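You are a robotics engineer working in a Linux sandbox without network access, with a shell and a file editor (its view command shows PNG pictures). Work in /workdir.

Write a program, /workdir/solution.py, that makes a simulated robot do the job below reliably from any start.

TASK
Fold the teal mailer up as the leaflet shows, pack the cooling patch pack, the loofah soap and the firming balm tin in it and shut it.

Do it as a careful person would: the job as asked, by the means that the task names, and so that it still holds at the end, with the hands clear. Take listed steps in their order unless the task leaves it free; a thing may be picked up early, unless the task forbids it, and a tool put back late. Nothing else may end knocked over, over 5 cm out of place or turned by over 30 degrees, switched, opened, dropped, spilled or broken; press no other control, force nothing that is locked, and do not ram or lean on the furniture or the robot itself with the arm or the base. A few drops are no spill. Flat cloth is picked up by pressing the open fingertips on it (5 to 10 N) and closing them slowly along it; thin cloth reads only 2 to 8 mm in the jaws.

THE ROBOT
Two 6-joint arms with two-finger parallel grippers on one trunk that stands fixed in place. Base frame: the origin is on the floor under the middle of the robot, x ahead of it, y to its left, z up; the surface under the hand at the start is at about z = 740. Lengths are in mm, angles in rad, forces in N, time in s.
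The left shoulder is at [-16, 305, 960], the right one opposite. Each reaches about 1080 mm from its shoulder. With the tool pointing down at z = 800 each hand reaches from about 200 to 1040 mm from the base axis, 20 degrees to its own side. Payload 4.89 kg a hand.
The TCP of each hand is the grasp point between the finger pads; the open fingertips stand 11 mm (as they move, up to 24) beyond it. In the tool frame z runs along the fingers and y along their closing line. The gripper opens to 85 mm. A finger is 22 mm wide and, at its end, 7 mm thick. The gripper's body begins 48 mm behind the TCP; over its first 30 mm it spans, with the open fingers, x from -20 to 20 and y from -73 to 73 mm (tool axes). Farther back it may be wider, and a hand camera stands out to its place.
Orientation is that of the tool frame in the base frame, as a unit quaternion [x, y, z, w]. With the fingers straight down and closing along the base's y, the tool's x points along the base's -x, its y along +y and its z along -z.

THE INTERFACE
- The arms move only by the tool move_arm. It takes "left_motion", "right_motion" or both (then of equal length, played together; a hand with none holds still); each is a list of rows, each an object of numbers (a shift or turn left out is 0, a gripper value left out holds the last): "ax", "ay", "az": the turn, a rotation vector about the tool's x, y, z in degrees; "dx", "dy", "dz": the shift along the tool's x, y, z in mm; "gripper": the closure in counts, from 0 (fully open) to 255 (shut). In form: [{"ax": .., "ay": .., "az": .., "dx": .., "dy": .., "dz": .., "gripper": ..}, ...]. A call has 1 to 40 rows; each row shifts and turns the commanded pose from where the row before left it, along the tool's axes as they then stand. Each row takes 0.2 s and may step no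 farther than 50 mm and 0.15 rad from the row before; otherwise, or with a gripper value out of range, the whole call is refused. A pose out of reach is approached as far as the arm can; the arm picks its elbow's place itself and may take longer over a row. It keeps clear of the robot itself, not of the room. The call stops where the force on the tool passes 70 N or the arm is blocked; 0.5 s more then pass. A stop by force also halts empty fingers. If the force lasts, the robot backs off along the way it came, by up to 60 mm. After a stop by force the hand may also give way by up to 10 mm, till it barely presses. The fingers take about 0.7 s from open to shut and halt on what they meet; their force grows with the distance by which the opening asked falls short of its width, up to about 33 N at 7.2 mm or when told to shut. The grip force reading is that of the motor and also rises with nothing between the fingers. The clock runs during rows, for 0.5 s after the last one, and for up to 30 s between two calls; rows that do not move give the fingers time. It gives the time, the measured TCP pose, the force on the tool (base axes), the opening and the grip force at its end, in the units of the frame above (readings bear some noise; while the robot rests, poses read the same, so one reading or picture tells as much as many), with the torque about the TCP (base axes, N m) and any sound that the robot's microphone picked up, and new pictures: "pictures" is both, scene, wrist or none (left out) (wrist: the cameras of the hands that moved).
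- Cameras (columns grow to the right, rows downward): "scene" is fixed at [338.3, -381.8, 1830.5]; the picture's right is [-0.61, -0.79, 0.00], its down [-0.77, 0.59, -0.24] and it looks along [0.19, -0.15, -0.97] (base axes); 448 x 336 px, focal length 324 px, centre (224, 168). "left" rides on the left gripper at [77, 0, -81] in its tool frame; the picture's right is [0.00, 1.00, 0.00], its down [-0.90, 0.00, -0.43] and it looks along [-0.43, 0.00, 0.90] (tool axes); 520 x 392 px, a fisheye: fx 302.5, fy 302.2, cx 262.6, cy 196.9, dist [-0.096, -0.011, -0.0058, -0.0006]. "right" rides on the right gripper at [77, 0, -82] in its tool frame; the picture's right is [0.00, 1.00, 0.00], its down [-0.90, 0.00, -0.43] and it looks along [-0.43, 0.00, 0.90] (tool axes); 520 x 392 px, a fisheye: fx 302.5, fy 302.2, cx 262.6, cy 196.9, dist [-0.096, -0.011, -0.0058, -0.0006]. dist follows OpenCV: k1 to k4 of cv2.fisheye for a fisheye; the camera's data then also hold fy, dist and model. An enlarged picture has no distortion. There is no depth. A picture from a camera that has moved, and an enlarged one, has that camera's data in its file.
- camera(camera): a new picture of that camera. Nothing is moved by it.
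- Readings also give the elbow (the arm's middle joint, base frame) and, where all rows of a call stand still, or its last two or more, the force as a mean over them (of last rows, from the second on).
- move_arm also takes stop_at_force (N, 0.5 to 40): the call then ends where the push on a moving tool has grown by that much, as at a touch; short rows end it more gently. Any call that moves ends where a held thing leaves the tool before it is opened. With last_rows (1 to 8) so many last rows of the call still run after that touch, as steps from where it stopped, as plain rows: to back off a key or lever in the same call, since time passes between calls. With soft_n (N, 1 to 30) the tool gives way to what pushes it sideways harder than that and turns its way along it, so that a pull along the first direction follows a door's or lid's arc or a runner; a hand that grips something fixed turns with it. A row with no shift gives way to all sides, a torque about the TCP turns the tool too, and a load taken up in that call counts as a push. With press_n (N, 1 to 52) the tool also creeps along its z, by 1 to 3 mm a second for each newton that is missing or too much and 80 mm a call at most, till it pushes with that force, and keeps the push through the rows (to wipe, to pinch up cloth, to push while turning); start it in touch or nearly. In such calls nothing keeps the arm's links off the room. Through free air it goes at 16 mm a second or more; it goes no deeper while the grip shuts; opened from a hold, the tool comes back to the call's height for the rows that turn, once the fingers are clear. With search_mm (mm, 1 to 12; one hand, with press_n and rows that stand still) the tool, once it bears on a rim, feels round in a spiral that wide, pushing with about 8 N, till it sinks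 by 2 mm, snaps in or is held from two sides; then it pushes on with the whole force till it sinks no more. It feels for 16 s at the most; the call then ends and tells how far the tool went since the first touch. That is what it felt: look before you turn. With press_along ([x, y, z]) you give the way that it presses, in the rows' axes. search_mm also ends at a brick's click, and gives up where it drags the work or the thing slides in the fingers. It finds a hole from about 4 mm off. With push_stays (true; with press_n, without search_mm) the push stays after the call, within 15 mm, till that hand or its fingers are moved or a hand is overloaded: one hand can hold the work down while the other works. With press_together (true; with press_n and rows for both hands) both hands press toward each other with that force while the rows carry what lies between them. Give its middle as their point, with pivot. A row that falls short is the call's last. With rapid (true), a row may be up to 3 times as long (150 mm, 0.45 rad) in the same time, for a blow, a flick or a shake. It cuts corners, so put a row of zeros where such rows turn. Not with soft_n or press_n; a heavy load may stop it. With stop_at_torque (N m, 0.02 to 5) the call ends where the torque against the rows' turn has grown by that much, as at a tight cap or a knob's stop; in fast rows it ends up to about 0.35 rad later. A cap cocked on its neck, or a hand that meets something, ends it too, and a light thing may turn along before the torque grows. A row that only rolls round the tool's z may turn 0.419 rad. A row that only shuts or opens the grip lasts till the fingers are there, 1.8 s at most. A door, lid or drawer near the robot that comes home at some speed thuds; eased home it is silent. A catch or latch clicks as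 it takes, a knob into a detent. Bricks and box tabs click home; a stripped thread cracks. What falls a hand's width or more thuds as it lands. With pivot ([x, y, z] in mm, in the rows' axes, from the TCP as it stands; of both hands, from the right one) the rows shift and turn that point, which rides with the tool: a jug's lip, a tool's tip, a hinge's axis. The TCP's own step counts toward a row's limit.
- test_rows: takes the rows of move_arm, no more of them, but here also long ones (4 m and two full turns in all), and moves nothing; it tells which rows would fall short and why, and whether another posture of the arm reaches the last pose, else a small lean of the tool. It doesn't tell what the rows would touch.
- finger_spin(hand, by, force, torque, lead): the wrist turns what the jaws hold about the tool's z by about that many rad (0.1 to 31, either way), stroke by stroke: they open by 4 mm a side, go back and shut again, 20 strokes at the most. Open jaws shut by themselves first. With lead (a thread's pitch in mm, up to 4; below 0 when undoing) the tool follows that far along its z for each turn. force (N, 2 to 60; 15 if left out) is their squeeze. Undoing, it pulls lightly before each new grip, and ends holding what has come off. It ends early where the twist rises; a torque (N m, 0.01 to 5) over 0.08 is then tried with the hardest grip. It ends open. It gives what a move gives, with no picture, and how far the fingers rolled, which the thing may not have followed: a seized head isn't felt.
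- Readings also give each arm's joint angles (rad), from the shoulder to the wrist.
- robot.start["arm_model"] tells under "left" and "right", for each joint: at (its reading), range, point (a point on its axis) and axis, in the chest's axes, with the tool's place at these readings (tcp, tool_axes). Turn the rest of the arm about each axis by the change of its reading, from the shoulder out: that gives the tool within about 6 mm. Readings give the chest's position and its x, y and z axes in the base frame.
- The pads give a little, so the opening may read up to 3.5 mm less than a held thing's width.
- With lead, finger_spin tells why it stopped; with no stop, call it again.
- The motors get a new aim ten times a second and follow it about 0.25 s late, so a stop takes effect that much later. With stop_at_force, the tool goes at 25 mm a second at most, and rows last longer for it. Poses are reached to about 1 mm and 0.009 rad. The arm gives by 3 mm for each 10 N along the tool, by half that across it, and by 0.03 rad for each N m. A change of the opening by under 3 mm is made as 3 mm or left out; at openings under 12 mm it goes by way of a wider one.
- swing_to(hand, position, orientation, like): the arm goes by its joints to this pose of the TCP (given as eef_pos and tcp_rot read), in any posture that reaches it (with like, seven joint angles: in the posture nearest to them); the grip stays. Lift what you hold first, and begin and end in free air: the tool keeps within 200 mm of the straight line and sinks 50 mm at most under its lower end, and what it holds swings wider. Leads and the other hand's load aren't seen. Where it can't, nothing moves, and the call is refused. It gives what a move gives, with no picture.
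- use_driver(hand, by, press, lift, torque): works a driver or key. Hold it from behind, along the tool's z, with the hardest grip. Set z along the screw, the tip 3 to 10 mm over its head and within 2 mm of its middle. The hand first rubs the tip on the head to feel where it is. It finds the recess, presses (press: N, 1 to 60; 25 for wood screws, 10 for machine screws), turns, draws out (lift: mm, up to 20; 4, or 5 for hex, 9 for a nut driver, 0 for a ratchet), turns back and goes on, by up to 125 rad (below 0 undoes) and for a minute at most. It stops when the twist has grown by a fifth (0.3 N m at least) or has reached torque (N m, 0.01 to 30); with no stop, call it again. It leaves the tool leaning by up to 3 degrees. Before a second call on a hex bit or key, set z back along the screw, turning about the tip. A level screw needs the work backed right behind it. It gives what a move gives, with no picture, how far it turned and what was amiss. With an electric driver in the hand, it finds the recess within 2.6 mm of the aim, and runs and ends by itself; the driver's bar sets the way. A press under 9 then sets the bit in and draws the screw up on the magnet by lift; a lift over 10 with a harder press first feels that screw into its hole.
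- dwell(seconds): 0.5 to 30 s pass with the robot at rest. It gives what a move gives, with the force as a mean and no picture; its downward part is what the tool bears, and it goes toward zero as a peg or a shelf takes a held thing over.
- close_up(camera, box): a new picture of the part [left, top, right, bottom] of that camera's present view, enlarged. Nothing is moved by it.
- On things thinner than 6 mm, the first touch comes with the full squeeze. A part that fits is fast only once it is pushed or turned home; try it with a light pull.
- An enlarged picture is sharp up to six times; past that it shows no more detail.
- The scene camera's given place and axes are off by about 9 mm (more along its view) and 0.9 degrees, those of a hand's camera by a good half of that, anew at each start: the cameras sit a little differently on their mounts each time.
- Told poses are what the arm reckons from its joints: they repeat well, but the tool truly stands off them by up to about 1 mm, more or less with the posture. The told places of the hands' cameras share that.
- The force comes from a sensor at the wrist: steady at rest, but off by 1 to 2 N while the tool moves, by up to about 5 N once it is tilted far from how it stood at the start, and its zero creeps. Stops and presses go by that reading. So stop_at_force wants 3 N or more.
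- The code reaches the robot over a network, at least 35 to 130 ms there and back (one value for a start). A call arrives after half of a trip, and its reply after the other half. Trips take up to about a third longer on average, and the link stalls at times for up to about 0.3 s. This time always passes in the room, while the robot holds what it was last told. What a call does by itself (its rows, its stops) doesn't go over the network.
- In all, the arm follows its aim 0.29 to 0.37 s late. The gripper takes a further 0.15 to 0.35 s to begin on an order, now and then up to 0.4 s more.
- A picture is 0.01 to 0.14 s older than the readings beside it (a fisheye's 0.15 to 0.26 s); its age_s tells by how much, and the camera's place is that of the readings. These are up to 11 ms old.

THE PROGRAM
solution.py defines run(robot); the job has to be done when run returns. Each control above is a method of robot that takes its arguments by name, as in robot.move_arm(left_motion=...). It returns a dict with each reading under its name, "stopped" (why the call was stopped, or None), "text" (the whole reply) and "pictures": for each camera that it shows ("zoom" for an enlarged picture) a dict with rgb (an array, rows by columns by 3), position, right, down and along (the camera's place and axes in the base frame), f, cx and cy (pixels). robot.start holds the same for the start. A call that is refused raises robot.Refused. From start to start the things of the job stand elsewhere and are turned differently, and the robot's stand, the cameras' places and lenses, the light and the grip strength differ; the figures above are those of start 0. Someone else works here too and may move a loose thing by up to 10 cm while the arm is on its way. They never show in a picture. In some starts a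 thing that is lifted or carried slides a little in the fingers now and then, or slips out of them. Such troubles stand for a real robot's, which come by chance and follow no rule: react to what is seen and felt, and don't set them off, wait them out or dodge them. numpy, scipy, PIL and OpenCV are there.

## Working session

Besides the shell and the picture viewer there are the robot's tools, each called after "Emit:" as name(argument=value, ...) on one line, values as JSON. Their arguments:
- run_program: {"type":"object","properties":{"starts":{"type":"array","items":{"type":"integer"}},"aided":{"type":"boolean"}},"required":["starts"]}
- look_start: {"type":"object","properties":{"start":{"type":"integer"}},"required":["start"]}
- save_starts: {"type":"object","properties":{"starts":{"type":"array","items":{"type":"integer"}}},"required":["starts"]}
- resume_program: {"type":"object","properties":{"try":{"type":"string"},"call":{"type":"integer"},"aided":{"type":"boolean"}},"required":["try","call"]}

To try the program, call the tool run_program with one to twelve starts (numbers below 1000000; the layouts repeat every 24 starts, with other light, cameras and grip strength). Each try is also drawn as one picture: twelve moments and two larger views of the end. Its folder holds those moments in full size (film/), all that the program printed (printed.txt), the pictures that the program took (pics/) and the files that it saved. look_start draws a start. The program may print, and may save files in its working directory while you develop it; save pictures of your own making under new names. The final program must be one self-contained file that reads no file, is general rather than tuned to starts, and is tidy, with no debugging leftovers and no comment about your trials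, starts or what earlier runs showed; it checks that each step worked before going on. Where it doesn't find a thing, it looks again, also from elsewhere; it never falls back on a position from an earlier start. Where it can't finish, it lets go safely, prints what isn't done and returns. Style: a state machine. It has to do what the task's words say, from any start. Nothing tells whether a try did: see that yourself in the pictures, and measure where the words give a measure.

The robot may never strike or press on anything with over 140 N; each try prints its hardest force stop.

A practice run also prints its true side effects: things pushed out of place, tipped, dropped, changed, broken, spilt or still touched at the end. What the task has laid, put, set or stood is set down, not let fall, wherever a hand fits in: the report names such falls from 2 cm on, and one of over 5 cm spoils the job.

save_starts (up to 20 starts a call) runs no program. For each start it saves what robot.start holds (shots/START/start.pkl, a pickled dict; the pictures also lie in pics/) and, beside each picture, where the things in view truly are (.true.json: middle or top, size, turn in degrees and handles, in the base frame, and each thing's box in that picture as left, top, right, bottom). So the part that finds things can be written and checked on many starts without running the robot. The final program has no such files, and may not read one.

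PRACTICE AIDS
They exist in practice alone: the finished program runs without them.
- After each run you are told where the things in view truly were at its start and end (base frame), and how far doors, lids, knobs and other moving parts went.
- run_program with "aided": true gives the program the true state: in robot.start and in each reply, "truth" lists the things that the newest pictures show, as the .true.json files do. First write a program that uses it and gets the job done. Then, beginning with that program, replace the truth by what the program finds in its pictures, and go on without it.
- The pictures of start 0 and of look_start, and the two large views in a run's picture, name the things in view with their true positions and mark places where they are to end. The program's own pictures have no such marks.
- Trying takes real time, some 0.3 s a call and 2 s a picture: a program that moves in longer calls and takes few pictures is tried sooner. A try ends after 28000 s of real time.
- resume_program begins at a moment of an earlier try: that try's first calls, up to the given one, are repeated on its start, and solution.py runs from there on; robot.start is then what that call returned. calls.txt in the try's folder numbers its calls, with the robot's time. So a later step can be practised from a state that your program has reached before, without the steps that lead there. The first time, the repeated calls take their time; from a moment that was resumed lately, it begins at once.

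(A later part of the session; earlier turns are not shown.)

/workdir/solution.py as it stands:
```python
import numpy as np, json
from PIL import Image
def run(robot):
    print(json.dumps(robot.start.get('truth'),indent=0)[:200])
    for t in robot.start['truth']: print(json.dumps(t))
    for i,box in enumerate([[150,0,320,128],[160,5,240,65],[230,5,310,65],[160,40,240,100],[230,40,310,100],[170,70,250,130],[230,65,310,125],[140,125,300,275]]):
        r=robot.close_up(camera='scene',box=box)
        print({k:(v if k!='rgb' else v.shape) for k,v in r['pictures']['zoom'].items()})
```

View /tmp/m_scene.png

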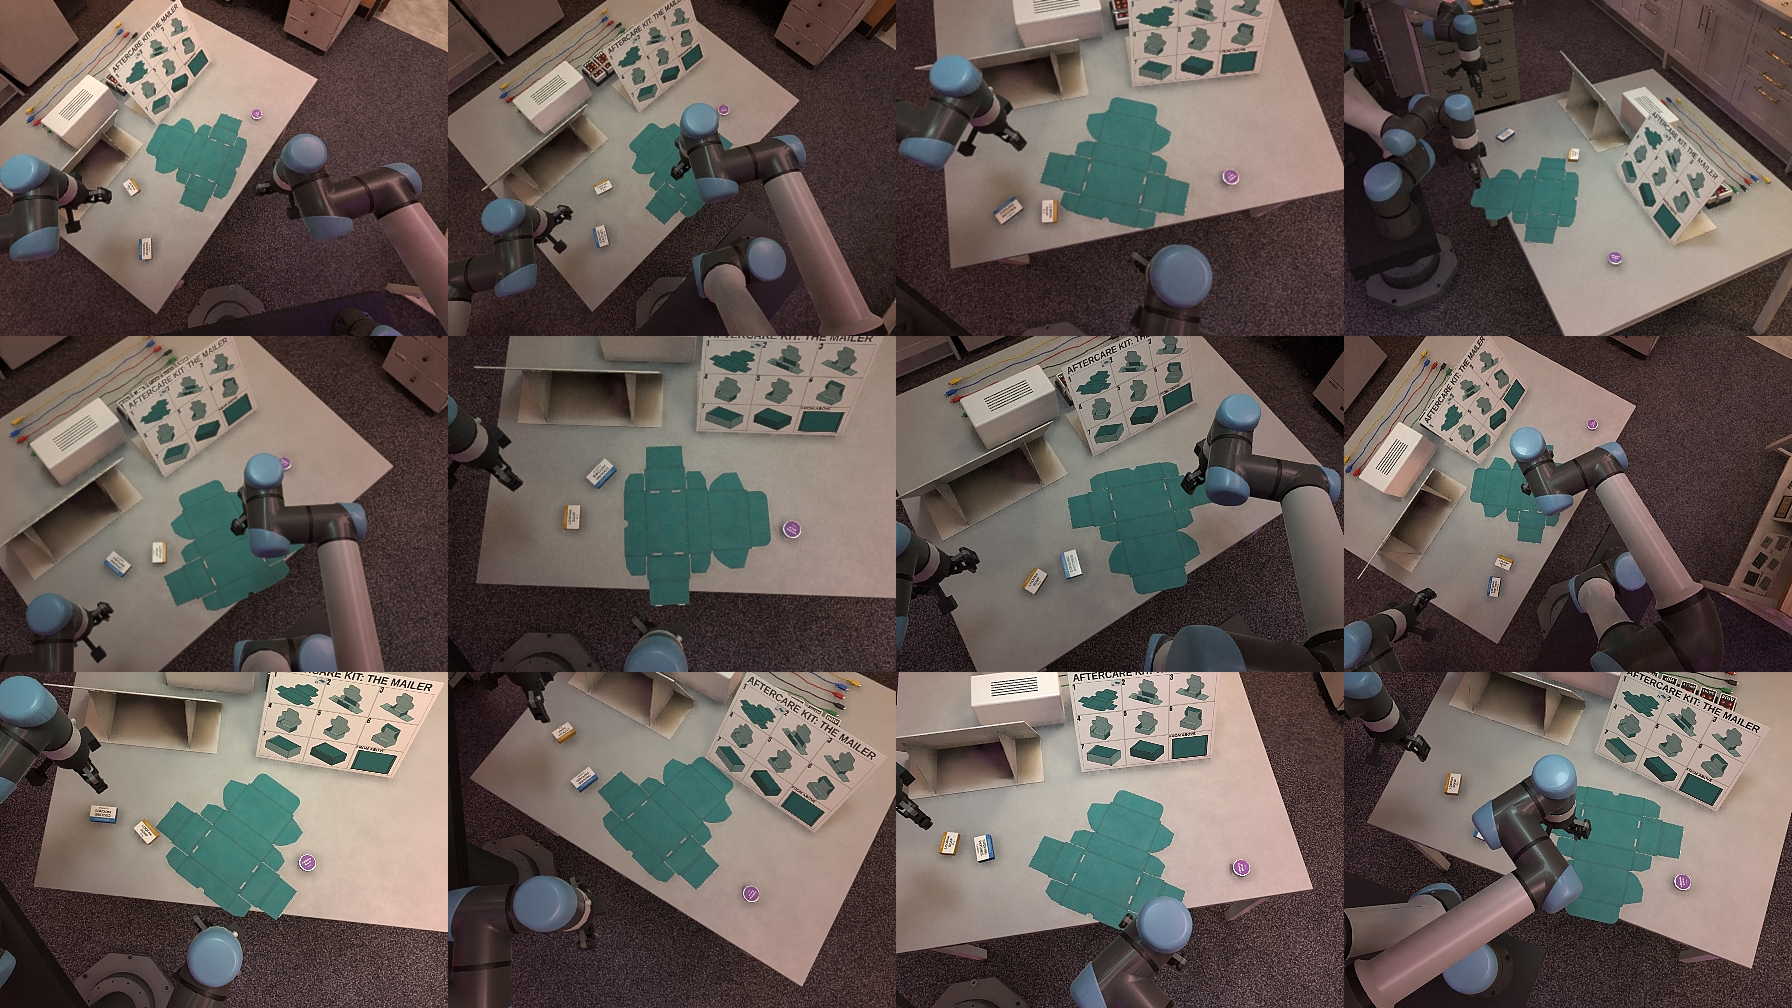

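```bash
cd /workdir; ls runs/003_start3 runs/003_start3/pics; cat runs/003_start3/calls.txt; python3 - <<'E'
from PIL import Image
import glob
fs=sorted(glob.glob('/workdir/runs/003_start3/pics/*zoom*.png'))
print(fs)
W=Image.new('RGB',(448*4,336*2))
for s,f in enumerate(fs):
    W.paste(Image.open(f),((s%4)*448,(s//4)*336))
W.save('/tmp/m.png')
E
```

```text
runs/003_start3:
calls.txt
film
film.png
pics
printed.txt
solution.py

runs/003_start3/pics:
000_left.json
000_left.png
000_right.json
000_right.png
000_scene.json
000_scene.png
001_zoom.json
001_zoom.png
002_zoom.json
002_zoom.png
003_zoom.json
003_zoom.png
004_zoom.json
004_zoom.png
005_zoom.json
005_zoom.png
006_zoom.json
006_zoom.png
007_zoom.json
007_zoom.png
008_zoom.json
008_zoom.png
1 0.1 s close_up
2 0.1 s close_up
3 0.1 s close_up
4 0.2 s close_up
5 0.2 s close_up
6 0.3 s close_up
7 0.3 s close_up
8 0.4 s close_up
['/workdir/runs/003_start3/pics/001_zoom.png', '/workdir/runs/003_start3/pics/002_zoom.png', '/workdir/runs/003_start3/pics/003_zoom.png', '/workdir/runs/003_start3/pics/004_zoom.png', '/workdir/runs/003_start3/pics/005_zoom.png', '/workdir/runs/003_start3/pics/006_zoom.png', '/workdir/runs/003_start3/pics/007_zoom.png', '/workdir/runs/003_start3/pics/008_zoom.png']
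```

View /tmp/m.png

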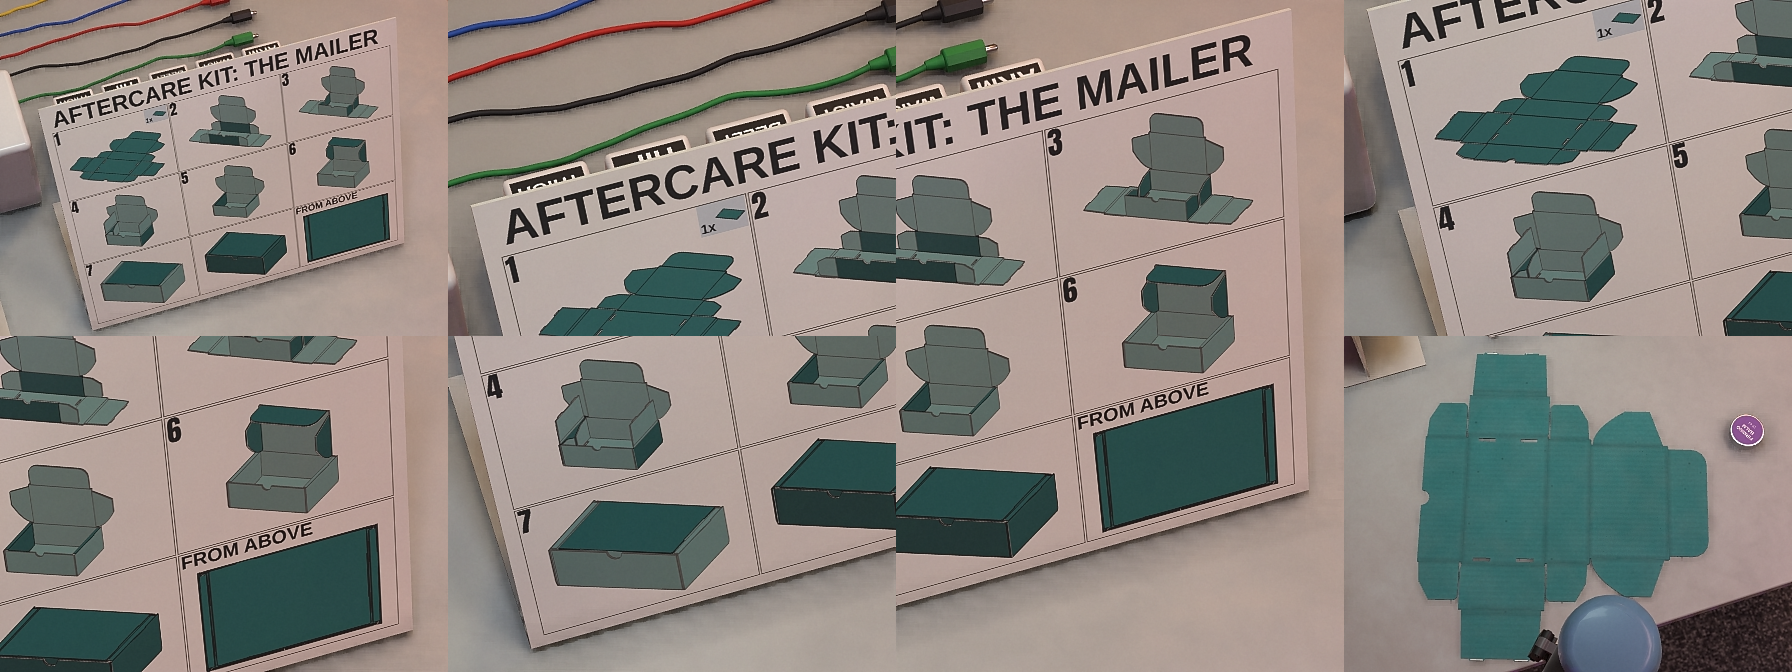

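```bash
cd /workdir; cat > tools_truth.py <<'E'
import json,glob,pickle,numpy as np
def truth(s):
    T={}
    for f in glob.glob(f'/workdir/shots/{s}/pics/*.true.json'):
        for t in json.load(open(f))['things']:
            t.pop('box',None); T[t['name']]=t
    return T
E
python3 - <<'E'
from tools_truth import *
acc={}
for s in range(24):
    T=truth(s)
    m=T['teal mailer']; c=np.array(m['centre']); y=np.radians(m['yaw'])
    d=pickle.load(open(f'shots/{s}/start.pkl','rb'))
    print(s,m['centre'],m['yaw'],m['size'],[ (k[:4],T[k]['centre'][:2],T[k]['size'],T[k]['yaw']) for k in T if k[:4] in('cool','loof','firm','wiri')], [k for k in T if k[:4] not in ('teal','cool','loof','firm','wiri')])
    print('      L',d['left_eef_pos'],d['left_tcp_rot'],'R',d['right_eef_pos'],d['right_tcp_rot'], d['chest position'], d['arm_model']['left']['point'][0], d['arm_model']['right']['point'][0])
    R=np.array([[np.cos(y),-np.sin(y),0],[np.sin(y),np.cos(y),0],[0,0,1]])
    for k,t in T.items():
        if 'moves' in t:
            acc.setdefault(k,[]).append(np.r_[R.T@(t['centre']-c),R.T@(t['pivot']-c),R.T@t['axis'],R.T@(t['handles'][0]-c) if 'handles' in t else [np.nan]*3,t['shut_open']])
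np.set_printoptions(precision=1,suppress=True,linewidth=200)
for k,v in sorted(acc.items()):
    v=np.array(v); print(k[12:].ljust(18),len(v),v.mean(0), v.std(0).max())
E
```

```text
0 [440.0, -509.0, 741.0] -79.0 [186.0, 113.0, 3.0] [('cool', [679.0, -121.0], [75.0, 46.0, 18.0], 96.0), ('loof', [416.0, -99.0], [66.0, 44.0, 20.0], 50.0), ('firm', [506.0, -909.0], [49.0, 49.0, 19.0], 130.0)] []
      L [556.0, -70.6, 1051.3] [0.0, 1.0, 0.0, 0.0] R [427.5, -520.5, 994.5] [0.0, 1.0, 0.0, 0.001] [-0.1, -0.1, 960.0] [60.0, 420.0, 0.0] [60.0, -420.0, 0.0]
1 [770.0, -36.0, 741.0] -39.0 [186.0, 113.0, 3.0] [('cool', [673.0, 277.0], [75.0, 46.0, 18.0], 142.0), ('loof', [496.0, 221.0], [66.0, 44.0, 20.0], -152.0), ('firm', [1045.0, -287.0], [49.0, 49.0, 19.0], -103.0), ('wiri', [839.0, 457.0], [420.0, 173.0, 265.0], 135.0)] []
      L [663.8, 343.9, 996.4] [0.0, 1.0, -0.001, 0.0] R [582.6, -263.3, 996.1] [0.0, 1.0, 0.0, 0.0] [-0.0, 0.1, 960.1] [60.0, 420.0, 0.0] [60.0, -420.0, 0.0]
2 [591.0, -465.0, 741.0] -75.0 [186.0, 113.0, 3.0] [('cool', [679.0, -155.0], [75.0, 46.0, 18.0], -106.0), ('loof', [515.0, -193.0], [66.0, 44.0, 20.0], -62.0), ('firm', [757.0, -728.0], [49.0, 49.0, 19.0], -37.0)] []
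      L [466.6, -84.2, 1041.5] [0.0, 1.0, 0.001, 0.0] R [431.0, -529.0, 975.6] [-0.001, 1.0, 0.0, 0.0] [-0.0, 0.2, 960.0] [60.0, 420.0, 0.0] [60.0, -420.0, 0.0]
3 [766.0, -60.0, 741.0] -154.0 [186.0, 113.0, 3.0] [('cool', [610.0, 188.0], [75.0, 46.0, 18.0], -83.0), ('loof', [520.0, 115.0], [66.0, 44.0, 20.0], 171.0), ('firm', [1009.0, -318.0], [49.0, 49.0, 19.0], 73.0), ('wiri', [803.0, 351.0], [420.0, 173.0, 265.0], 135.0)] []
      L [620.4, 164.3, 997.5] [0.0, 1.0, 0.0, 0.001] R [562.1, -301.1, 1077.5] [0.0, 1.0, 0.0, 0.0] [0.0, -0.0, 960.0] [60.0, 420.0, 0.0] [60.0, -420.0, 0.0]
4 [508.0, -613.0, 741.0] -76.0 [186.0, 113.0, 3.0] [('cool', [625.0, -136.0], [75.0, 46.0, 18.0], -6.0), ('loof', [499.0, -265.0], [66.0, 44.0, 20.0], 148.0), ('firm', [677.0, -863.0], [49.0, 49.0, 19.0], 173.0)] []
      L [469.3, -66.7, 1081.2] [-0.001, 1.0, 0.0, 0.0] R [433.8, -657.6, 981.5] [-0.001, 1.0, 0.0, 0.0] [-0.0, -0.0, 960.1] [60.0, 420.0, 0.0] [60.0, -420.0, 0.0]
5 [716.0, -102.0, 741.0] -31.0 [186.0, 113.0, 3.0] [('cool', [667.0, 309.0], [75.0, 46.0, 18.0], 125.0), ('loof', [408.0, 146.0], [66.0, 44.0, 20.0], -165.0), ('firm', [907.0, -301.0], [49.0, 49.0, 19.0], -60.0)] []
      L [536.7, 161.5, 1065.9] [0.0, 1.0, 0.0, 0.0] R [577.4, -340.4, 1040.1] [0.0, 1.0, -0.001, 0.001] [-0.2, 0.0, 960.2] [60.0, 420.0, 0.0] [60.0, -420.0, 0.0]
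6 [433.0, -486.0, 741.0] -82.0 [186.0, 113.0, 3.0] [('cool', [690.0, -102.0], [75.0, 46.0, 18.0], -7.0), ('loof', [647.0, -301.0], [66.0, 44.0, 20.0], -37.0), ('firm', [466.0, -779.0], [49.0, 49.0, 19.0], -27.0)] []
      L [467.9, -80.6, 996.0] [-0.001, 1.0, 0.0, 0.0] R [415.4, -477.5, 983.7] [0.001, 1.0, 0.0, 0.0] [-0.0, 0.0, 960.1] [60.0, 420.0, 0.0] [60.0, -420.0, 0.0]
7 [750.0, -44.0, 741.0] -28.0 [186.0, 113.0, 3.0] [('cool', [482.0, 116.0], [75.0, 46.0, 18.0], 15.0), ('loof', [565.0, 183.0], [66.0, 44.0, 20.0], -149.0), ('firm', [881.0, -237.0], [49.0, 49.0, 19.0], -90.0), ('wiri', [768.0, 457.0], [420.0, 173.0, 265.0], 135.0)] []
      L [665.3, 263.4, 989.3] [0.0, 1.0, 0.0, 0.0] R [676.3, -270.4, 1056.3] [0.0, 1.0, 0.0, 0.0] [0.1, 0.2, 960.2] [60.0, 420.0, 0.0] [60.0, -420.0, 0.0]
8 [699.0, -79.0, 741.0] -70.0 [186.0, 113.0, 3.0] [('cool', [443.0, 31.0], [75.0, 46.0, 18.0], 168.0), ('loof', [526.0, 103.0], [66.0, 44.0, 20.0], -8.0), ('firm', [1029.0, -105.0], [49.0, 49.0, 19.0], 91.0), ('wiri', [768.0, 386.0], [420.0, 173.0, 265.0], 135.0)] []
      L [597.2, 229.5, 1035.0] [0.0, 1.0, 0.0, 0.0] R [636.1, -270.7, 1045.2] [0.0, 1.0, 0.001, 0.0] [0.1, -0.1, 959.9] [60.0, 420.0, 0.0] [60.0, -420.0, 0.0]
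9 [734.0, 91.0, 741.0] -19.0 [186.0, 113.0, 3.0] [('cool', [563.0, 356.0], [75.0, 46.0, 18.0], 53.0), ('loof', [419.0, 309.0], [66.0, 44.0, 20.0], -97.0), ('firm', [1046.0, -174.0], [49.0, 49.0, 19.0], 58.0), ('wiri', [768.0, 598.0], [420.0, 173.0, 265.0], 135.0)] []
      L [651.4, 443.6, 1038.4] [0.0, 1.0, 0.0, 0.0] R [636.6, -92.5, 1025.5] [0.0, 1.0, 0.0, 0.001] [-0.1, 0.1, 960.1] [60.0, 420.0, 0.0] [60.0, -420.0, 0.0]
10 [748.0, -1.0, 741.0] -46.0 [186.0, 113.0, 3.0] [('cool', [499.0, 368.0], [75.0, 46.0, 18.0], 53.0), ('loof', [519.0, 220.0], [66.0, 44.0, 20.0], -122.0), ('firm', [1021.0, -157.0], [49.0, 49.0, 19.0], -144.0), ('wiri', [768.0, 528.0], [420.0, 173.0, 265.0], 135.0)] []
      L [533.5, 278.1, 1015.5] [0.0, 1.0, 0.0, 0.0] R [651.2, -204.6, 1064.2] [0.0, 1.0, 0.0, -0.001] [0.1, -0.3, 960.1] [60.0, 420.0, 0.0] [60.0, -420.0, 0.0]
11 [461.0, -473.0, 741.0] -110.0 [186.0, 113.0, 3.0] [('cool', [688.0, -303.0], [75.0, 46.0, 18.0], 27.0), ('loof', [417.0, -131.0], [66.0, 44.0, 20.0], 8.0), ('firm', [496.0, -883.0], [49.0, 49.0, 19.0], 127.0)] []
      L [560.0, -18.4, 1052.7] [-0.001, 1.0, 0.0, 0.0] R [537.3, -581.1, 1000.7] [-0.001, 1.0, 0.001, 0.0] [-0.2, -0.2, 960.3] [60.0, 420.0, 0.0] [60.0, -420.0, 0.0]
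12 [765.0, -66.0, 741.0] -33.0 [186.0, 113.0, 3.0] [('cool', [455.0, 241.0], [75.0, 46.0, 18.0], -4.0), ('loof', [705.0, 273.0], [66.0, 44.0, 20.0], -152.0), ('firm', [936.0, -295.0], [49.0, 49.0, 19.0], 154.0), ('wiri', [803.0, 422.0], [420.0, 173.0, 265.0], 135.0)] []
      L [581.2, 303.9, 1050.9] [0.0, 1.0, 0.0, 0.0] R [514.1, -223.4, 1076.7] [0.001, 1.0, 0.001, 0.0] [0.2, 0.0, 960.0] [60.0, 420.0, 0.0] [60.0, -420.0, 0.0]
13 [424.0, -511.0, 741.0] -86.0 [186.0, 113.0, 3.0] [('cool', [495.0, -95.0], [75.0, 46.0, 18.0], -27.0), ('loof', [635.0, -227.0], [66.0, 44.0, 20.0], -107.0), ('firm', [524.0, -818.0], [49.0, 49.0, 19.0], 52.0), ('wiri', [866.0, -170.0], [420.0, 173.0, 265.0], 90.0)] []
      L [558.3, -45.5, 980.1] [0.0, 1.0, 0.0, 0.0] R [395.9, -457.4, 1058.6] [-0.003, 1.0, 0.001, 0.001] [0.0, 0.1, 960.1] [60.0, 420.0, 0.0] [60.0, -420.0, 0.0]
14 [728.0, 155.0, 741.0] -70.0 [186.0, 113.0, 3.0] [('cool', [485.0, 367.0], [75.0, 46.0, 18.0], -17.0), ('loof', [550.0, 263.0], [66.0, 44.0, 20.0], -144.0), ('firm', [932.0, -126.0], [49.0, 49.0, 19.0], 159.0), ('wiri', [839.0, 598.0], [420.0, 173.0, 265.0], 135.0)] []
      L [627.1, 403.1, 985.3] [0.0, 1.0, -0.001, 0.0] R [554.2, -81.1, 1060.6] [0.0, 1.0, 0.0, 0.0] [-0.0, -0.1, 960.2] [60.0, 420.0, 0.0] [60.0, -420.0, 0.0]
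15 [589.0, -471.0, 741.0] 60.0 [186.0, 113.0, 3.0] [('cool', [565.0, -60.0], [75.0, 46.0, 18.0], 27.0), ('loof', [780.0, -309.0], [66.0, 44.0, 20.0], 60.0), ('firm', [681.0, -840.0], [49.0, 49.0, 19.0], -39.0)] []
      L [470.4, -60.7, 1008.8] [0.0, 1.0, 0.0, 0.0] R [326.6, -504.4, 983.8] [-0.001, 1.0, -0.001, 0.001] [-0.3, -0.2, 960.0] [60.0, 420.0, 0.0] [60.0, -420.0, 0.0]
16 [422.0, -469.0, 741.0] -105.0 [186.0, 113.0, 3.0] [('cool', [651.0, -184.0], [75.0, 46.0, 18.0], 11.0), ('loof', [595.0, -306.0], [66.0, 44.0, 20.0], 142.0), ('firm', [567.0, -816.0], [49.0, 49.0, 19.0], -162.0)] []
      L [471.9, -43.7, 1016.5] [0.0, 1.0, 0.0, 0.0] R [410.6, -517.9, 1071.7] [-0.001, 1.0, -0.001, 0.001] [-0.1, -0.0, 960.1] [60.0, 420.0, 0.0] [60.0, -420.0, 0.0]
17 [784.0, 70.0, 741.0] -131.0 [186.0, 113.0, 3.0] [('cool', [743.0, 294.0], [75.0, 46.0, 18.0], -175.0), ('loof', [602.0, 255.0], [66.0, 44.0, 20.0], 46.0), ('firm', [1016.0, -178.0], [49.0, 49.0, 19.0], 106.0), ('wiri', [874.0, 492.0], [420.0, 173.0, 265.0], 135.0)] []
      L [583.0, 347.8, 1026.2] [0.0, 1.0, 0.0, 0.0] R [590.1, -133.4, 1028.4] [0.0, 1.0, 0.0, 0.0] [0.0, -0.1, 960.0] [60.0, 420.0, 0.0] [60.0, -420.0, 0.0]
18 [585.0, -526.0, 741.0] 70.0 [186.0, 113.0, 3.0] [('cool', [519.0, -245.0], [75.0, 46.0, 18.0], -15.0), ('loof', [531.0, -136.0], [66.0, 44.0, 20.0], -62.0), ('firm', [437.0, -781.0], [49.0, 49.0, 19.0], -175.0)] []
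      L [560.1, -3.1, 997.4] [-0.001, 1.0, 0.001, 0.0] R [468.0, -622.1, 975.4] [0.0, 1.0, 0.001, 0.0] [0.1, -0.2, 960.1] [60.0, 420.0, 0.0] [60.0, -420.0, 0.0]
19 [512.0, -515.0, 741.0] -66.0 [186.0, 113.0, 3.0] [('cool', [452.0, -87.0], [75.0, 46.0, 18.0], -67.0), ('loof', [468.0, -189.0], [66.0, 44.0, 20.0], -172.0), ('firm', [450.0, -908.0], [49.0, 49.0, 19.0], 109.0)] []
      L [560.6, -1.9, 1031.6] [0.002, 1.0, 0.002, 0.002] R [468.7, -529.4, 1050.0] [0.0, 1.0, 0.0, 0.001] [0.0, 0.2, 960.1] [60.0, 420.0, 0.0] [60.0, -420.0, 0.0]
20 [708.0, 155.0, 741.0] -76.0 [186.0, 113.0, 3.0] [('cool', [510.0, 482.0], [75.0, 46.0, 18.0], 136.0), ('loof', [578.0, 360.0], [66.0, 44.0, 20.0], -87.0), ('firm', [884.0, -3.0], [49.0, 49.0, 19.0], -6.0), ('wiri', [803.0, 634.0], [420.0, 173.0, 265.0], 135.0)] []
      L [569.4, 458.0, 1053.5] [0.0, 1.0, 0.0, 0.0] R [560.0, -1.6, 1013.0] [0.0, 1.0, 0.0, 0.0] [0.0, -0.0, 960.0] [60.0, 420.0, 0.0] [60.0, -420.0, 0.0]
21 [746.0, -112.0, 741.0] -59.0 [186.0, 113.0, 3.0] [('cool', [556.0, 95.0], [75.0, 46.0, 18.0], -152.0), ('loof', [518.0, 277.0], [66.0, 44.0, 20.0], -155.0), ('firm', [971.0, -377.0], [49.0, 49.0, 19.0], -145.0), ('wiri', [768.0, 386.0], [420.0, 173.0, 265.0], 135.0)] []
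      L [533.9, 170.0, 1047.3] [0.001, 1.0, 0.0, 0.0] R [551.7, -351.9, 1020.1] [0.0, 1.0, 0.0, 0.0] [0.1, 0.1, 960.1] [60.0, 420.0, 0.0] [60.0, -420.0, 0.0]
22 [718.0, -169.0, 741.0] -76.0 [186.0, 113.0, 3.0] [('cool', [580.0, 169.0], [75.0, 46.0, 18.0], -128.0), ('loof', [531.0, 261.0], [66.0, 44.0, 20.0], 32.0), ('firm', [967.0, -461.0], [49.0, 49.0, 19.0], 41.0), ('wiri', [768.0, 386.0], [420.0, 173.0, 265.0], 135.0)] []
      L [526.8, 191.7, 1055.2] [0.0, 1.0, 0.0, 0.0] R [611.5, -376.2, 983.8] [0.0, 1.0, 0.0, 0.0] [0.1, 0.1, 960.1] [60.0, 420.0, 0.0] [60.0, -420.0, 0.0]
23 [568.0, -593.0, 741.0] 99.0 [186.0, 113.0, 3.0] [('cool', [432.0, -248.0], [75.0, 46.0, 18.0], -3.0), ('loof', [525.0, -97.0], [66.0, 44.0, 20.0], 15.0), ('firm', [482.0, -847.0], [49.0, 49.0, 19.0], 26.0)] []
      L [467.8, -78.0, 1058.4] [-0.001, 1.0, 0.0, 0.0] R [410.3, -496.3, 1070.5] [-0.002, 1.0, -0.001, 0.001] [0.0, 0.1, 960.0] [60.0, 420.0, 0.0] [60.0, -420.0, 0.0]
back wall          15 [ 0.1 87.3  0.  -0.1 56.5  0.   1.   0.   0.   nan  nan  nan 90.   0. ] nan
front wall         21 [  0.  -86.8   0.    0.1 -56.6   0.   -1.   -0.    0.    nan   nan   nan  90.    0. ] nan
left back ear      18 [-114.8   85.6    0.   -89.8   87.6    0.     0.     1.     0.  -134.3   81.7    0.    90.     0. ] 0.8480269408655496
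left front ear     19 [-114.7  -85.9    0.   -89.8  -87.8    0.    -0.     1.     0.  -134.2  -82.     0.    90.     0. ] 0.7970748005881563
left inner wall    17 [-191.1    0.1    0.  -161.     0.1    0.     0.     1.     0.  -213.4    0.1    0.    90.     0. ] 1.0561711784194876
left lid wing      11 [-104.2  173.1    0.   -82.   170.8    0.    -0.     1.     0.  -126.1  184.3    0.    90.     0. ] 0.8916390297915083
left outer wall    21 [-124.    -0.1    0.   -93.3   -0.2    0.    -0.     1.     0.     nan    nan    nan   90.     0. ] nan
left wall top      20 [-157.8   -0.     0.  -154.2   -0.1    0.     0.     1.     0.     nan    nan    nan   90.     0. ] nan
lid                8 [  0.2 172.5   0.    0.3 117.5   0.    1.   -0.    0.    nan   nan   nan  90.    0. ] nan
right back ear     16 [115.   85.5   0.   90.1  87.6   0.   -0.   -1.    0.  134.6  81.5   0.   90.    0. ] 0.9155192797268278
right front ear    21 [114.8 -85.8   0.   90.1 -87.8   0.    0.   -1.    0.  134.6 -81.7   0.   90.    0. ] 0.9706463079382225
right inner wall   12 [191.3   0.1   0.  161.1  -0.    0.    0.   -1.    0.  213.5  -0.1   0.   90.    0. ] 1.461012162538882
right lid wing     6 [104.3 173.5   0.   81.9 171.2   0.    0.   -1.    0.  126.1 184.6   0.   90.    0. ] 0.9809817091909683
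right outer wall   19 [124.1  -0.2   0.   93.3  -0.2   0.   -0.   -1.    0.    nan   nan   nan  90.    0. ] nan
right wall top     17 [157.9  -0.1   0.  154.4  -0.1   0.   -0.   -1.    0.    nan   nan   nan  90.    0. ] nan
tuck flap          7 [  0.4 254.    0.    0.4 227.1   0.    1.    0.    0.    0.4 273.2   0.   90.    0. ] 1.3759214982365304
```

```bash
cd /workdir; cat > ortho.py <<'E'
import numpy as np, cv2, pickle, json
def project(cam,P):
    d=np.asarray(P,float)-np.asarray(cam['position'])
    x=d@np.asarray(cam['right']); y=d@np.asarray(cam['down']); z=d@np.asarray(cam['along'])
    if cam.get('model')=='fisheye':
        r=np.hypot(x,y)+1e-9; th=np.arctan2(r,z); k=cam['dist']; t2=th*th
        td=th*(1+t2*(k[0]+t2*(k[1]+t2*(k[2]+t2*k[3]))))
        return np.stack([cam['f']*td*x/r+cam['cx'],cam['fy']*td*y/r+cam['cy']],-1)
    return np.stack([cam['f']*x/z+cam['cx'],cam['f']*y/z+cam['cy']],-1)
E
python3 - <<'E'
from ortho import *
for part in range(2):
  tiles=[]
  for s in range(part*12,part*12+12):
    d=pickle.load(open(f'shots/{s}/start.pkl','rb'))
    cam=d['pictures']['scene']
    res=4.0
    xs=1500-np.arange(380)*res; ys=750-np.arange(470)*res
    X,Y=np.meshgrid(xs,ys,indexing='ij')
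    uv=project(cam,np.stack([X,Y,X*0+740],-1)).astype(np.float32)
    im=cv2.remap(np.ascontiguousarray(cam['rgb']),uv[...,0]-.5,uv[...,1]-.5,cv2.INTER_LINEAR)
    px=lambda x,y:(int((750-y)/res),int((1500-x)/res))
    for y in (420,-420):
        cv2.circle(im,px(60,y),int(900/res),(255,255,0),1); cv2.circle(im,px(60,y),5,(255,255,0),-1)
    cv2.putText(im,str(s),(5,25),0,0.8,(255,255,255),2)
    tiles.append(im)
  W=np.vstack([np.hstack(tiles[i*4:i*4+4]) for i in range(3)])
  cv2.imwrite(f'/tmp/o{part}.png',W[...,::-1])
E
pip list 2>/dev/null | head -30
```

```text
(no output)
```

View /tmp/o0.png

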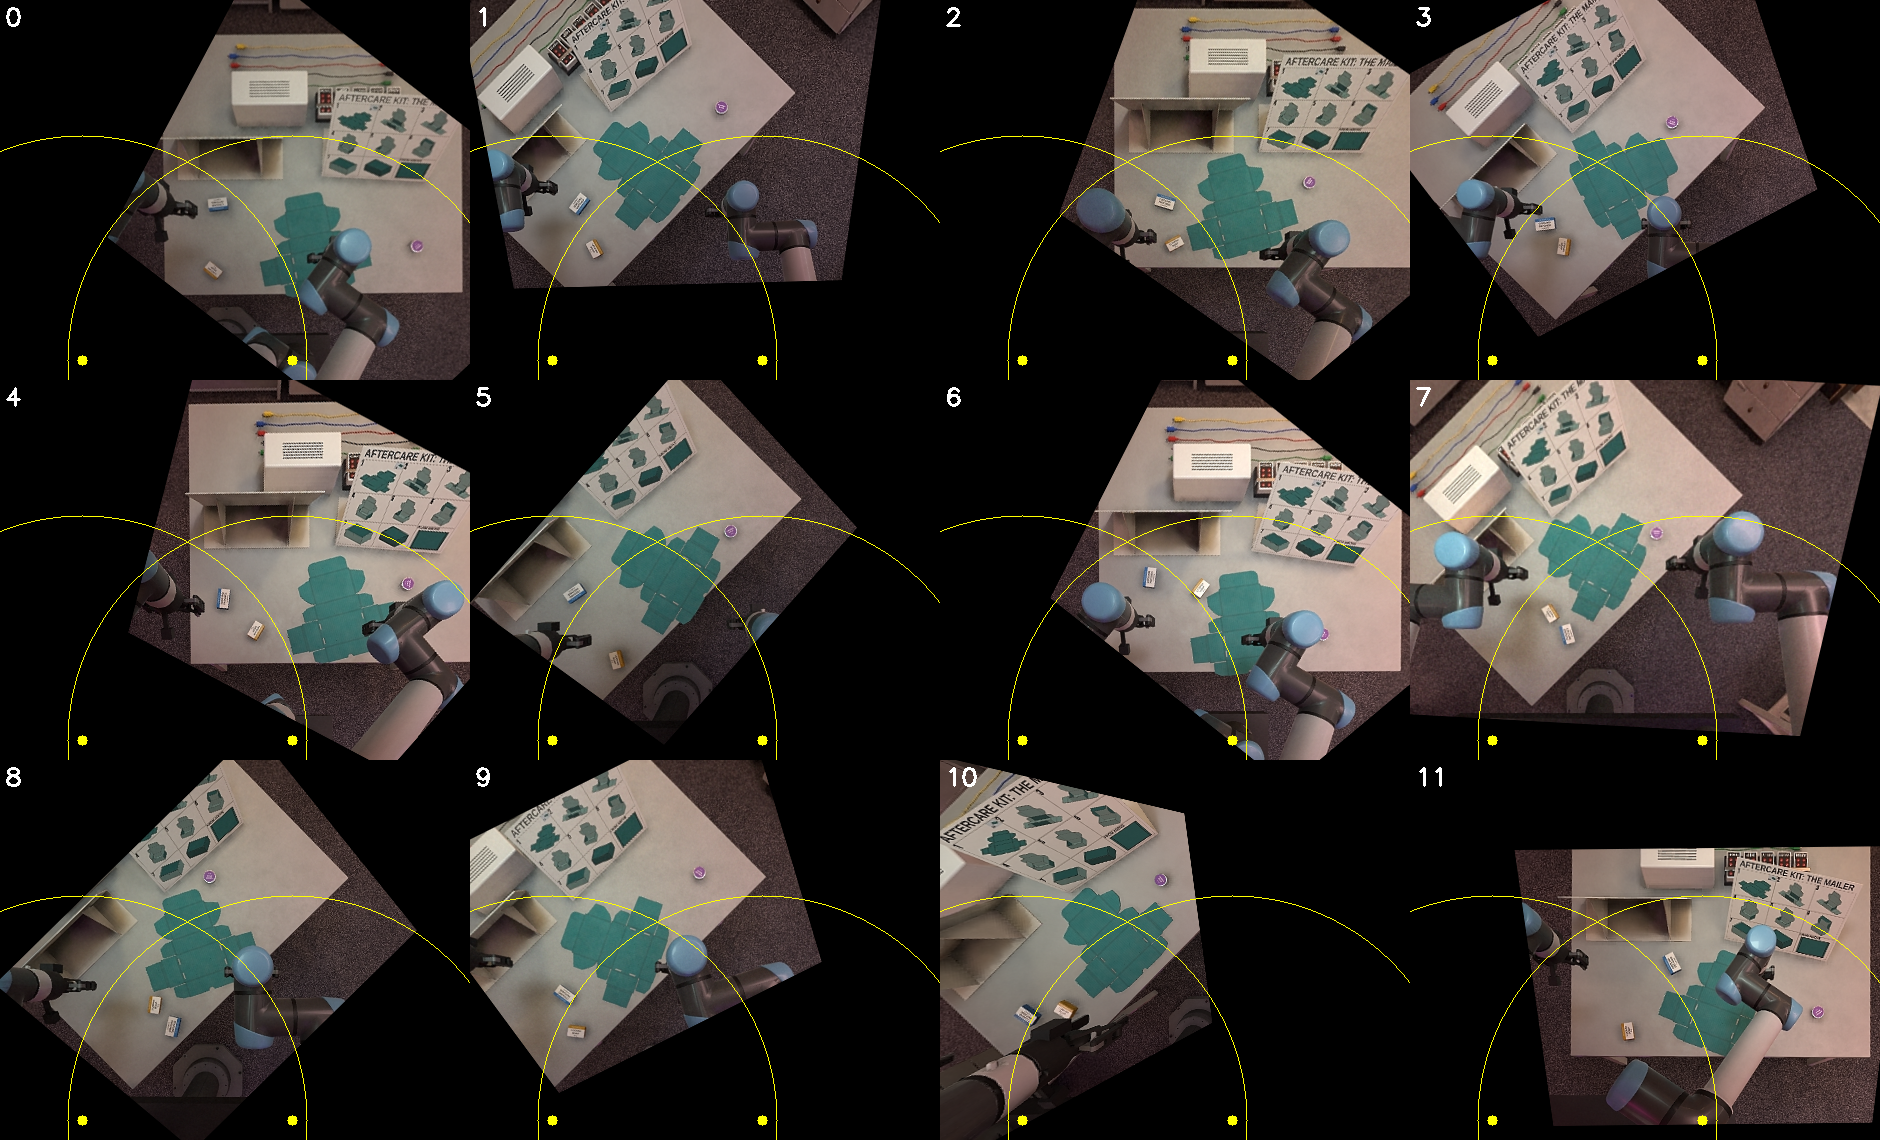

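View /tmp/o1.png

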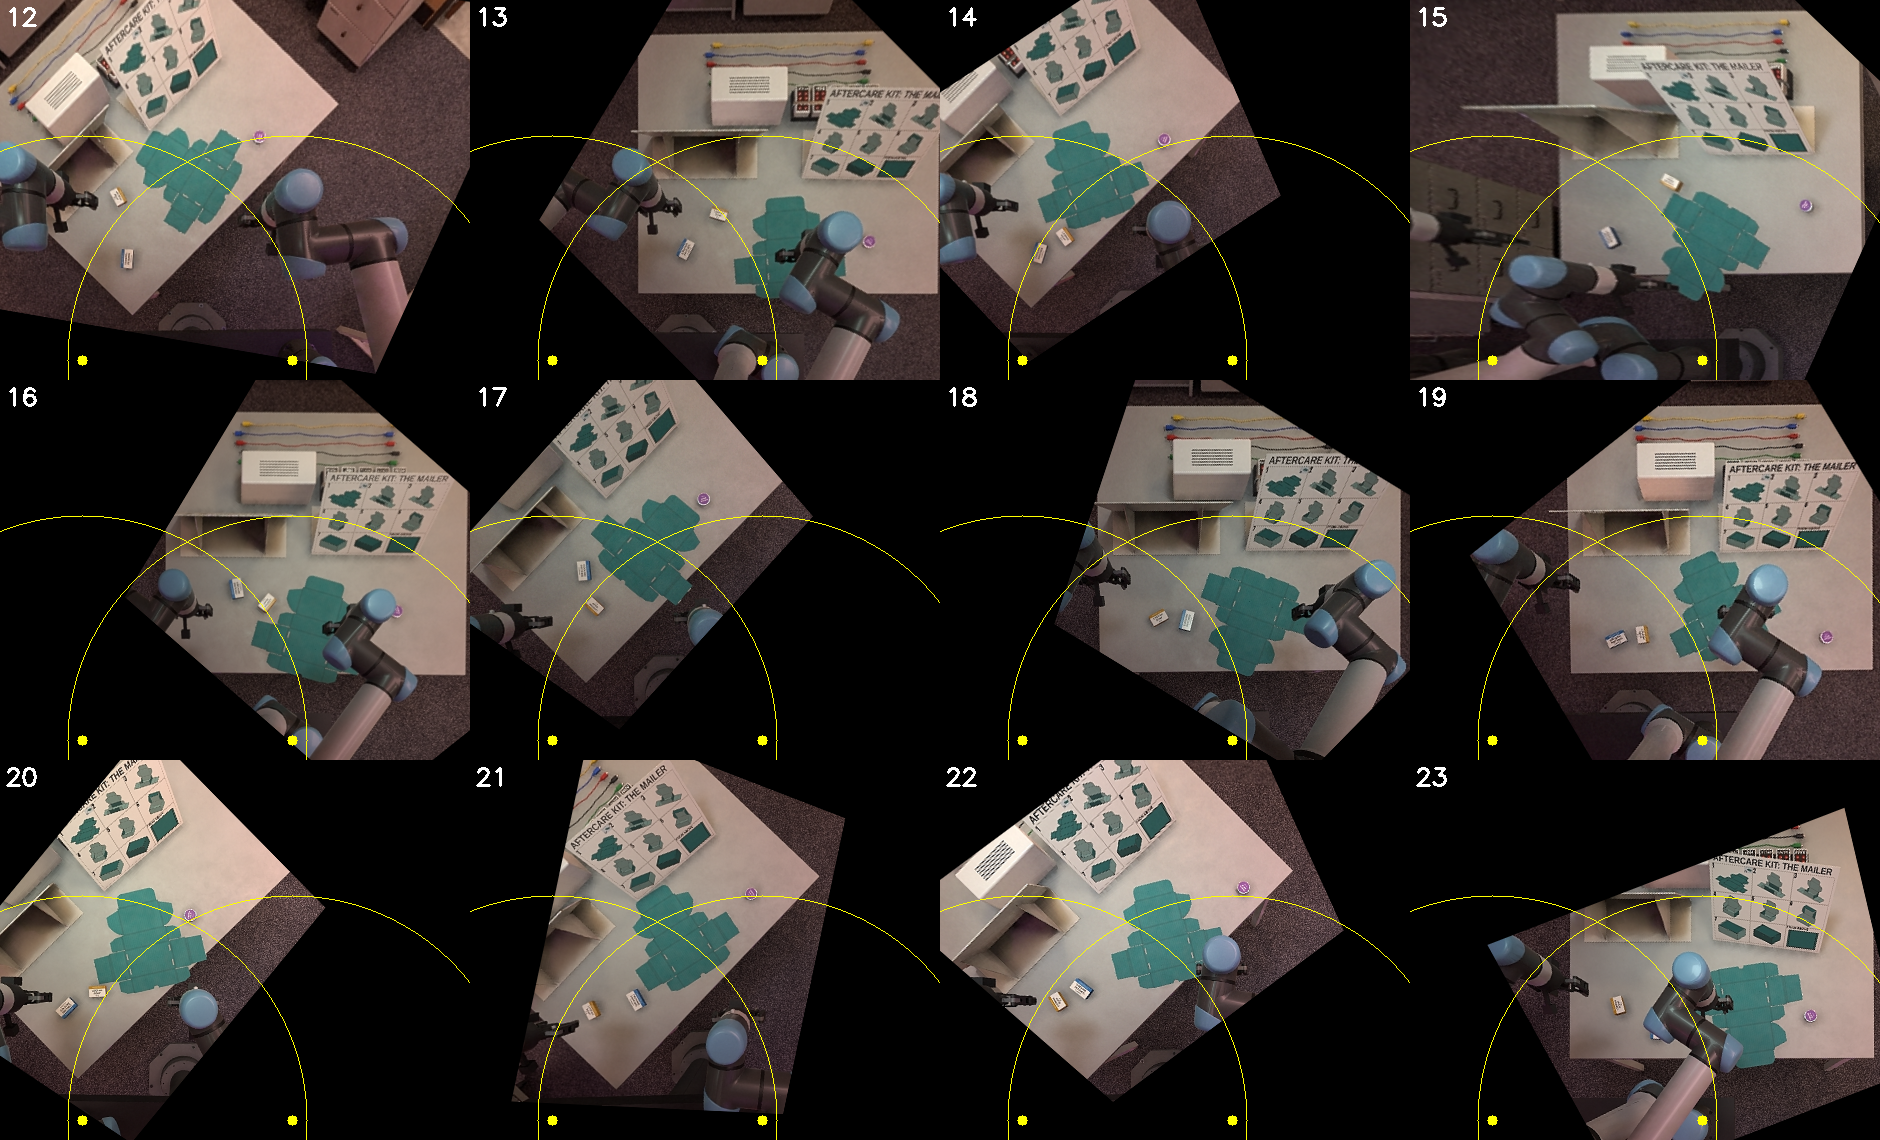

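```bash
mkdir -p /workdir/dev; cd /workdir; cat > dev/lib0.py <<'E'
import numpy as np, json, time, cv2
from scipy.spatial.transform import Rotation as Rot
np.set_printoptions(precision=1,suppress=True,linewidth=200)
UP=np.array([0,0,1.])
def unit(v):
    v=np.asarray(v,float); return v/np.linalg.norm(v)
def rot(axis,deg): return Rot.from_rotvec(unit(axis)*np.radians(deg)).as_matrix()
def frame(z,y=None,x=None):
    z=unit(z)
    if y is not None:
        x=unit(np.cross(y,z)); y=np.cross(z,x)
    else:
        y=unit(np.cross(z,x)); x=np.cross(y,z)
    return np.column_stack([x,y,z])
class Bot:
    def __init__(s,robot):
        s.r=robot; s.last=dict(robot.start); s.truth={}; s.note(robot.start); s.t0=time.time()
    def note(s,r):
        s.last.update(r)
        for t in r.get('truth') or []: s.truth[t['name'].replace('teal mailer ','')]=t
    def pose(s,h):
        return np.array(s.last[h+'_eef_pos'],float),Rot.from_quat(s.last[h+'_tcp_rot']).as_matrix()
    def force(s,h): return np.array(s.last[h+'_wrist_force'])
    def rows(s,h,path,step=40,turn=0.12):
        p,R=s.pose(h); out=[]
        for w in path:
            q,Q=w[0],w[1]; g=w[2] if len(w)>2 else None
            q=p if q is None else np.asarray(q,float); Q=R if Q is None else Q
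            rv=Rot.from_matrix(R.T@Q).as_rotvec()
            n=max(1,int(np.ceil(max(np.linalg.norm(q-p)/step,np.linalg.norm(rv)/turn))))
            d=(q-p)/n
            for i in range(n):
                l=R.T@d; a=np.degrees(rv/n)
                row=dict(dx=l[0],dy=l[1],dz=l[2],ax=a[0],ay=a[1],az=a[2])
                row={k:float(v) for k,v in row.items()}
                if g is not None: row['gripper']=int(g)
                out.append(row); R=R@Rot.from_rotvec(rv/n).as_matrix()
            p=q
        return out
    def go(s,h,path,step=40,turn=0.12,**kw):
        rows=s.rows(h,path,step,turn)
        for i in range(0,len(rows),40):
            r=s.r.move_arm(**{h+'_motion':rows[i:i+40]},**kw); s.note(r)
            if r['stopped']: break
        return r
    def show(s,h,tag=''):
        p,R=s.pose(h)
        print(f"{tag} t={s.last['clock']:.1f} rt={time.time()-s.t0:.0f} {h} p={p} F={s.force(h)} w={s.last[h+'_grip_width']} gf={s.last[h+'_grip_force']} stop={s.last['stopped']}")
    def look(s,*cams):
        for c in cams:
            r=s.r.camera(camera=c); s.note(r)
    def angles(s):
        print('   ',{k:v['now'] for k,v in s.truth.items() if 'now' in v and abs(v['now'])>0.5},s.truth['teal mailer']['centre'],s.truth['teal mailer']['yaw'],s.truth['teal mailer']['tilt'])
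E
cat > dev/e1.py <<'E'
def run(robot):
    b=Bot(robot)
    m=b.truth['teal mailer']; C=np.array(m['centre']); C[2]=740; M=rot(UP,m['yaw'])
    W=lambda x,y,z:C+M@np.array([x,y,z],float)
    ex,ey=M[:,0],M[:,1]
    RL=frame(rot(ey,-25)@-UP,x=-ex)
    print(RL[:,2])
    r=b.go('left',[(W(-30,0,150),RL,255)]); b.show('left'); print(W(-30,0,150)); print(r['text'])
    print(Rot.from_matrix(RL.T@b.pose('left')[1]).as_rotvec()*57.3)
    tip=lambda R,P:P-R[:,2]*24
    r=b.go('left',[(tip(RL,W(-30,0,20)),RL)]); b.show('left')
    r=b.go('left',[(tip(RL,W(-30,0,-5)),RL)],step=2,stop_at_force=5); b.show('left'); print(r['text'])
    r=b.go('left',[(None,None)]*3); b.show('left')
    r=b.go('left',[(None,None)]*3); b.show('left')
    r=b.go('left',[(None,None)]*8,press_n=20,push_stays=True,press_along=[float(v) for v in RL.T@-UP]); b.show('left'); print(r['text'])
    RR=frame(rot(ex,20)@-UP,x=-ey)
    r=b.go('right',[(tip(RR,W(40,-130,60)),RR,255)],pictures='both'); b.show('right'); b.show('left')
    b.look('left')
    r=b.go('right',[(tip(RR,W(40,-100,20)),RR)]); b.show('right')
    r=b.go('right',[(tip(RR,W(40,-100,-5)),RR)],step=1,stop_at_force=4); b.show('right')
    r=b.go('right',[(None,None)]*3,pictures='both'); b.show('right')
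    b.look('left')
    b.angles()
E
cat dev/lib0.py dev/e1.py > solution.py
```

```text
(no output)
```

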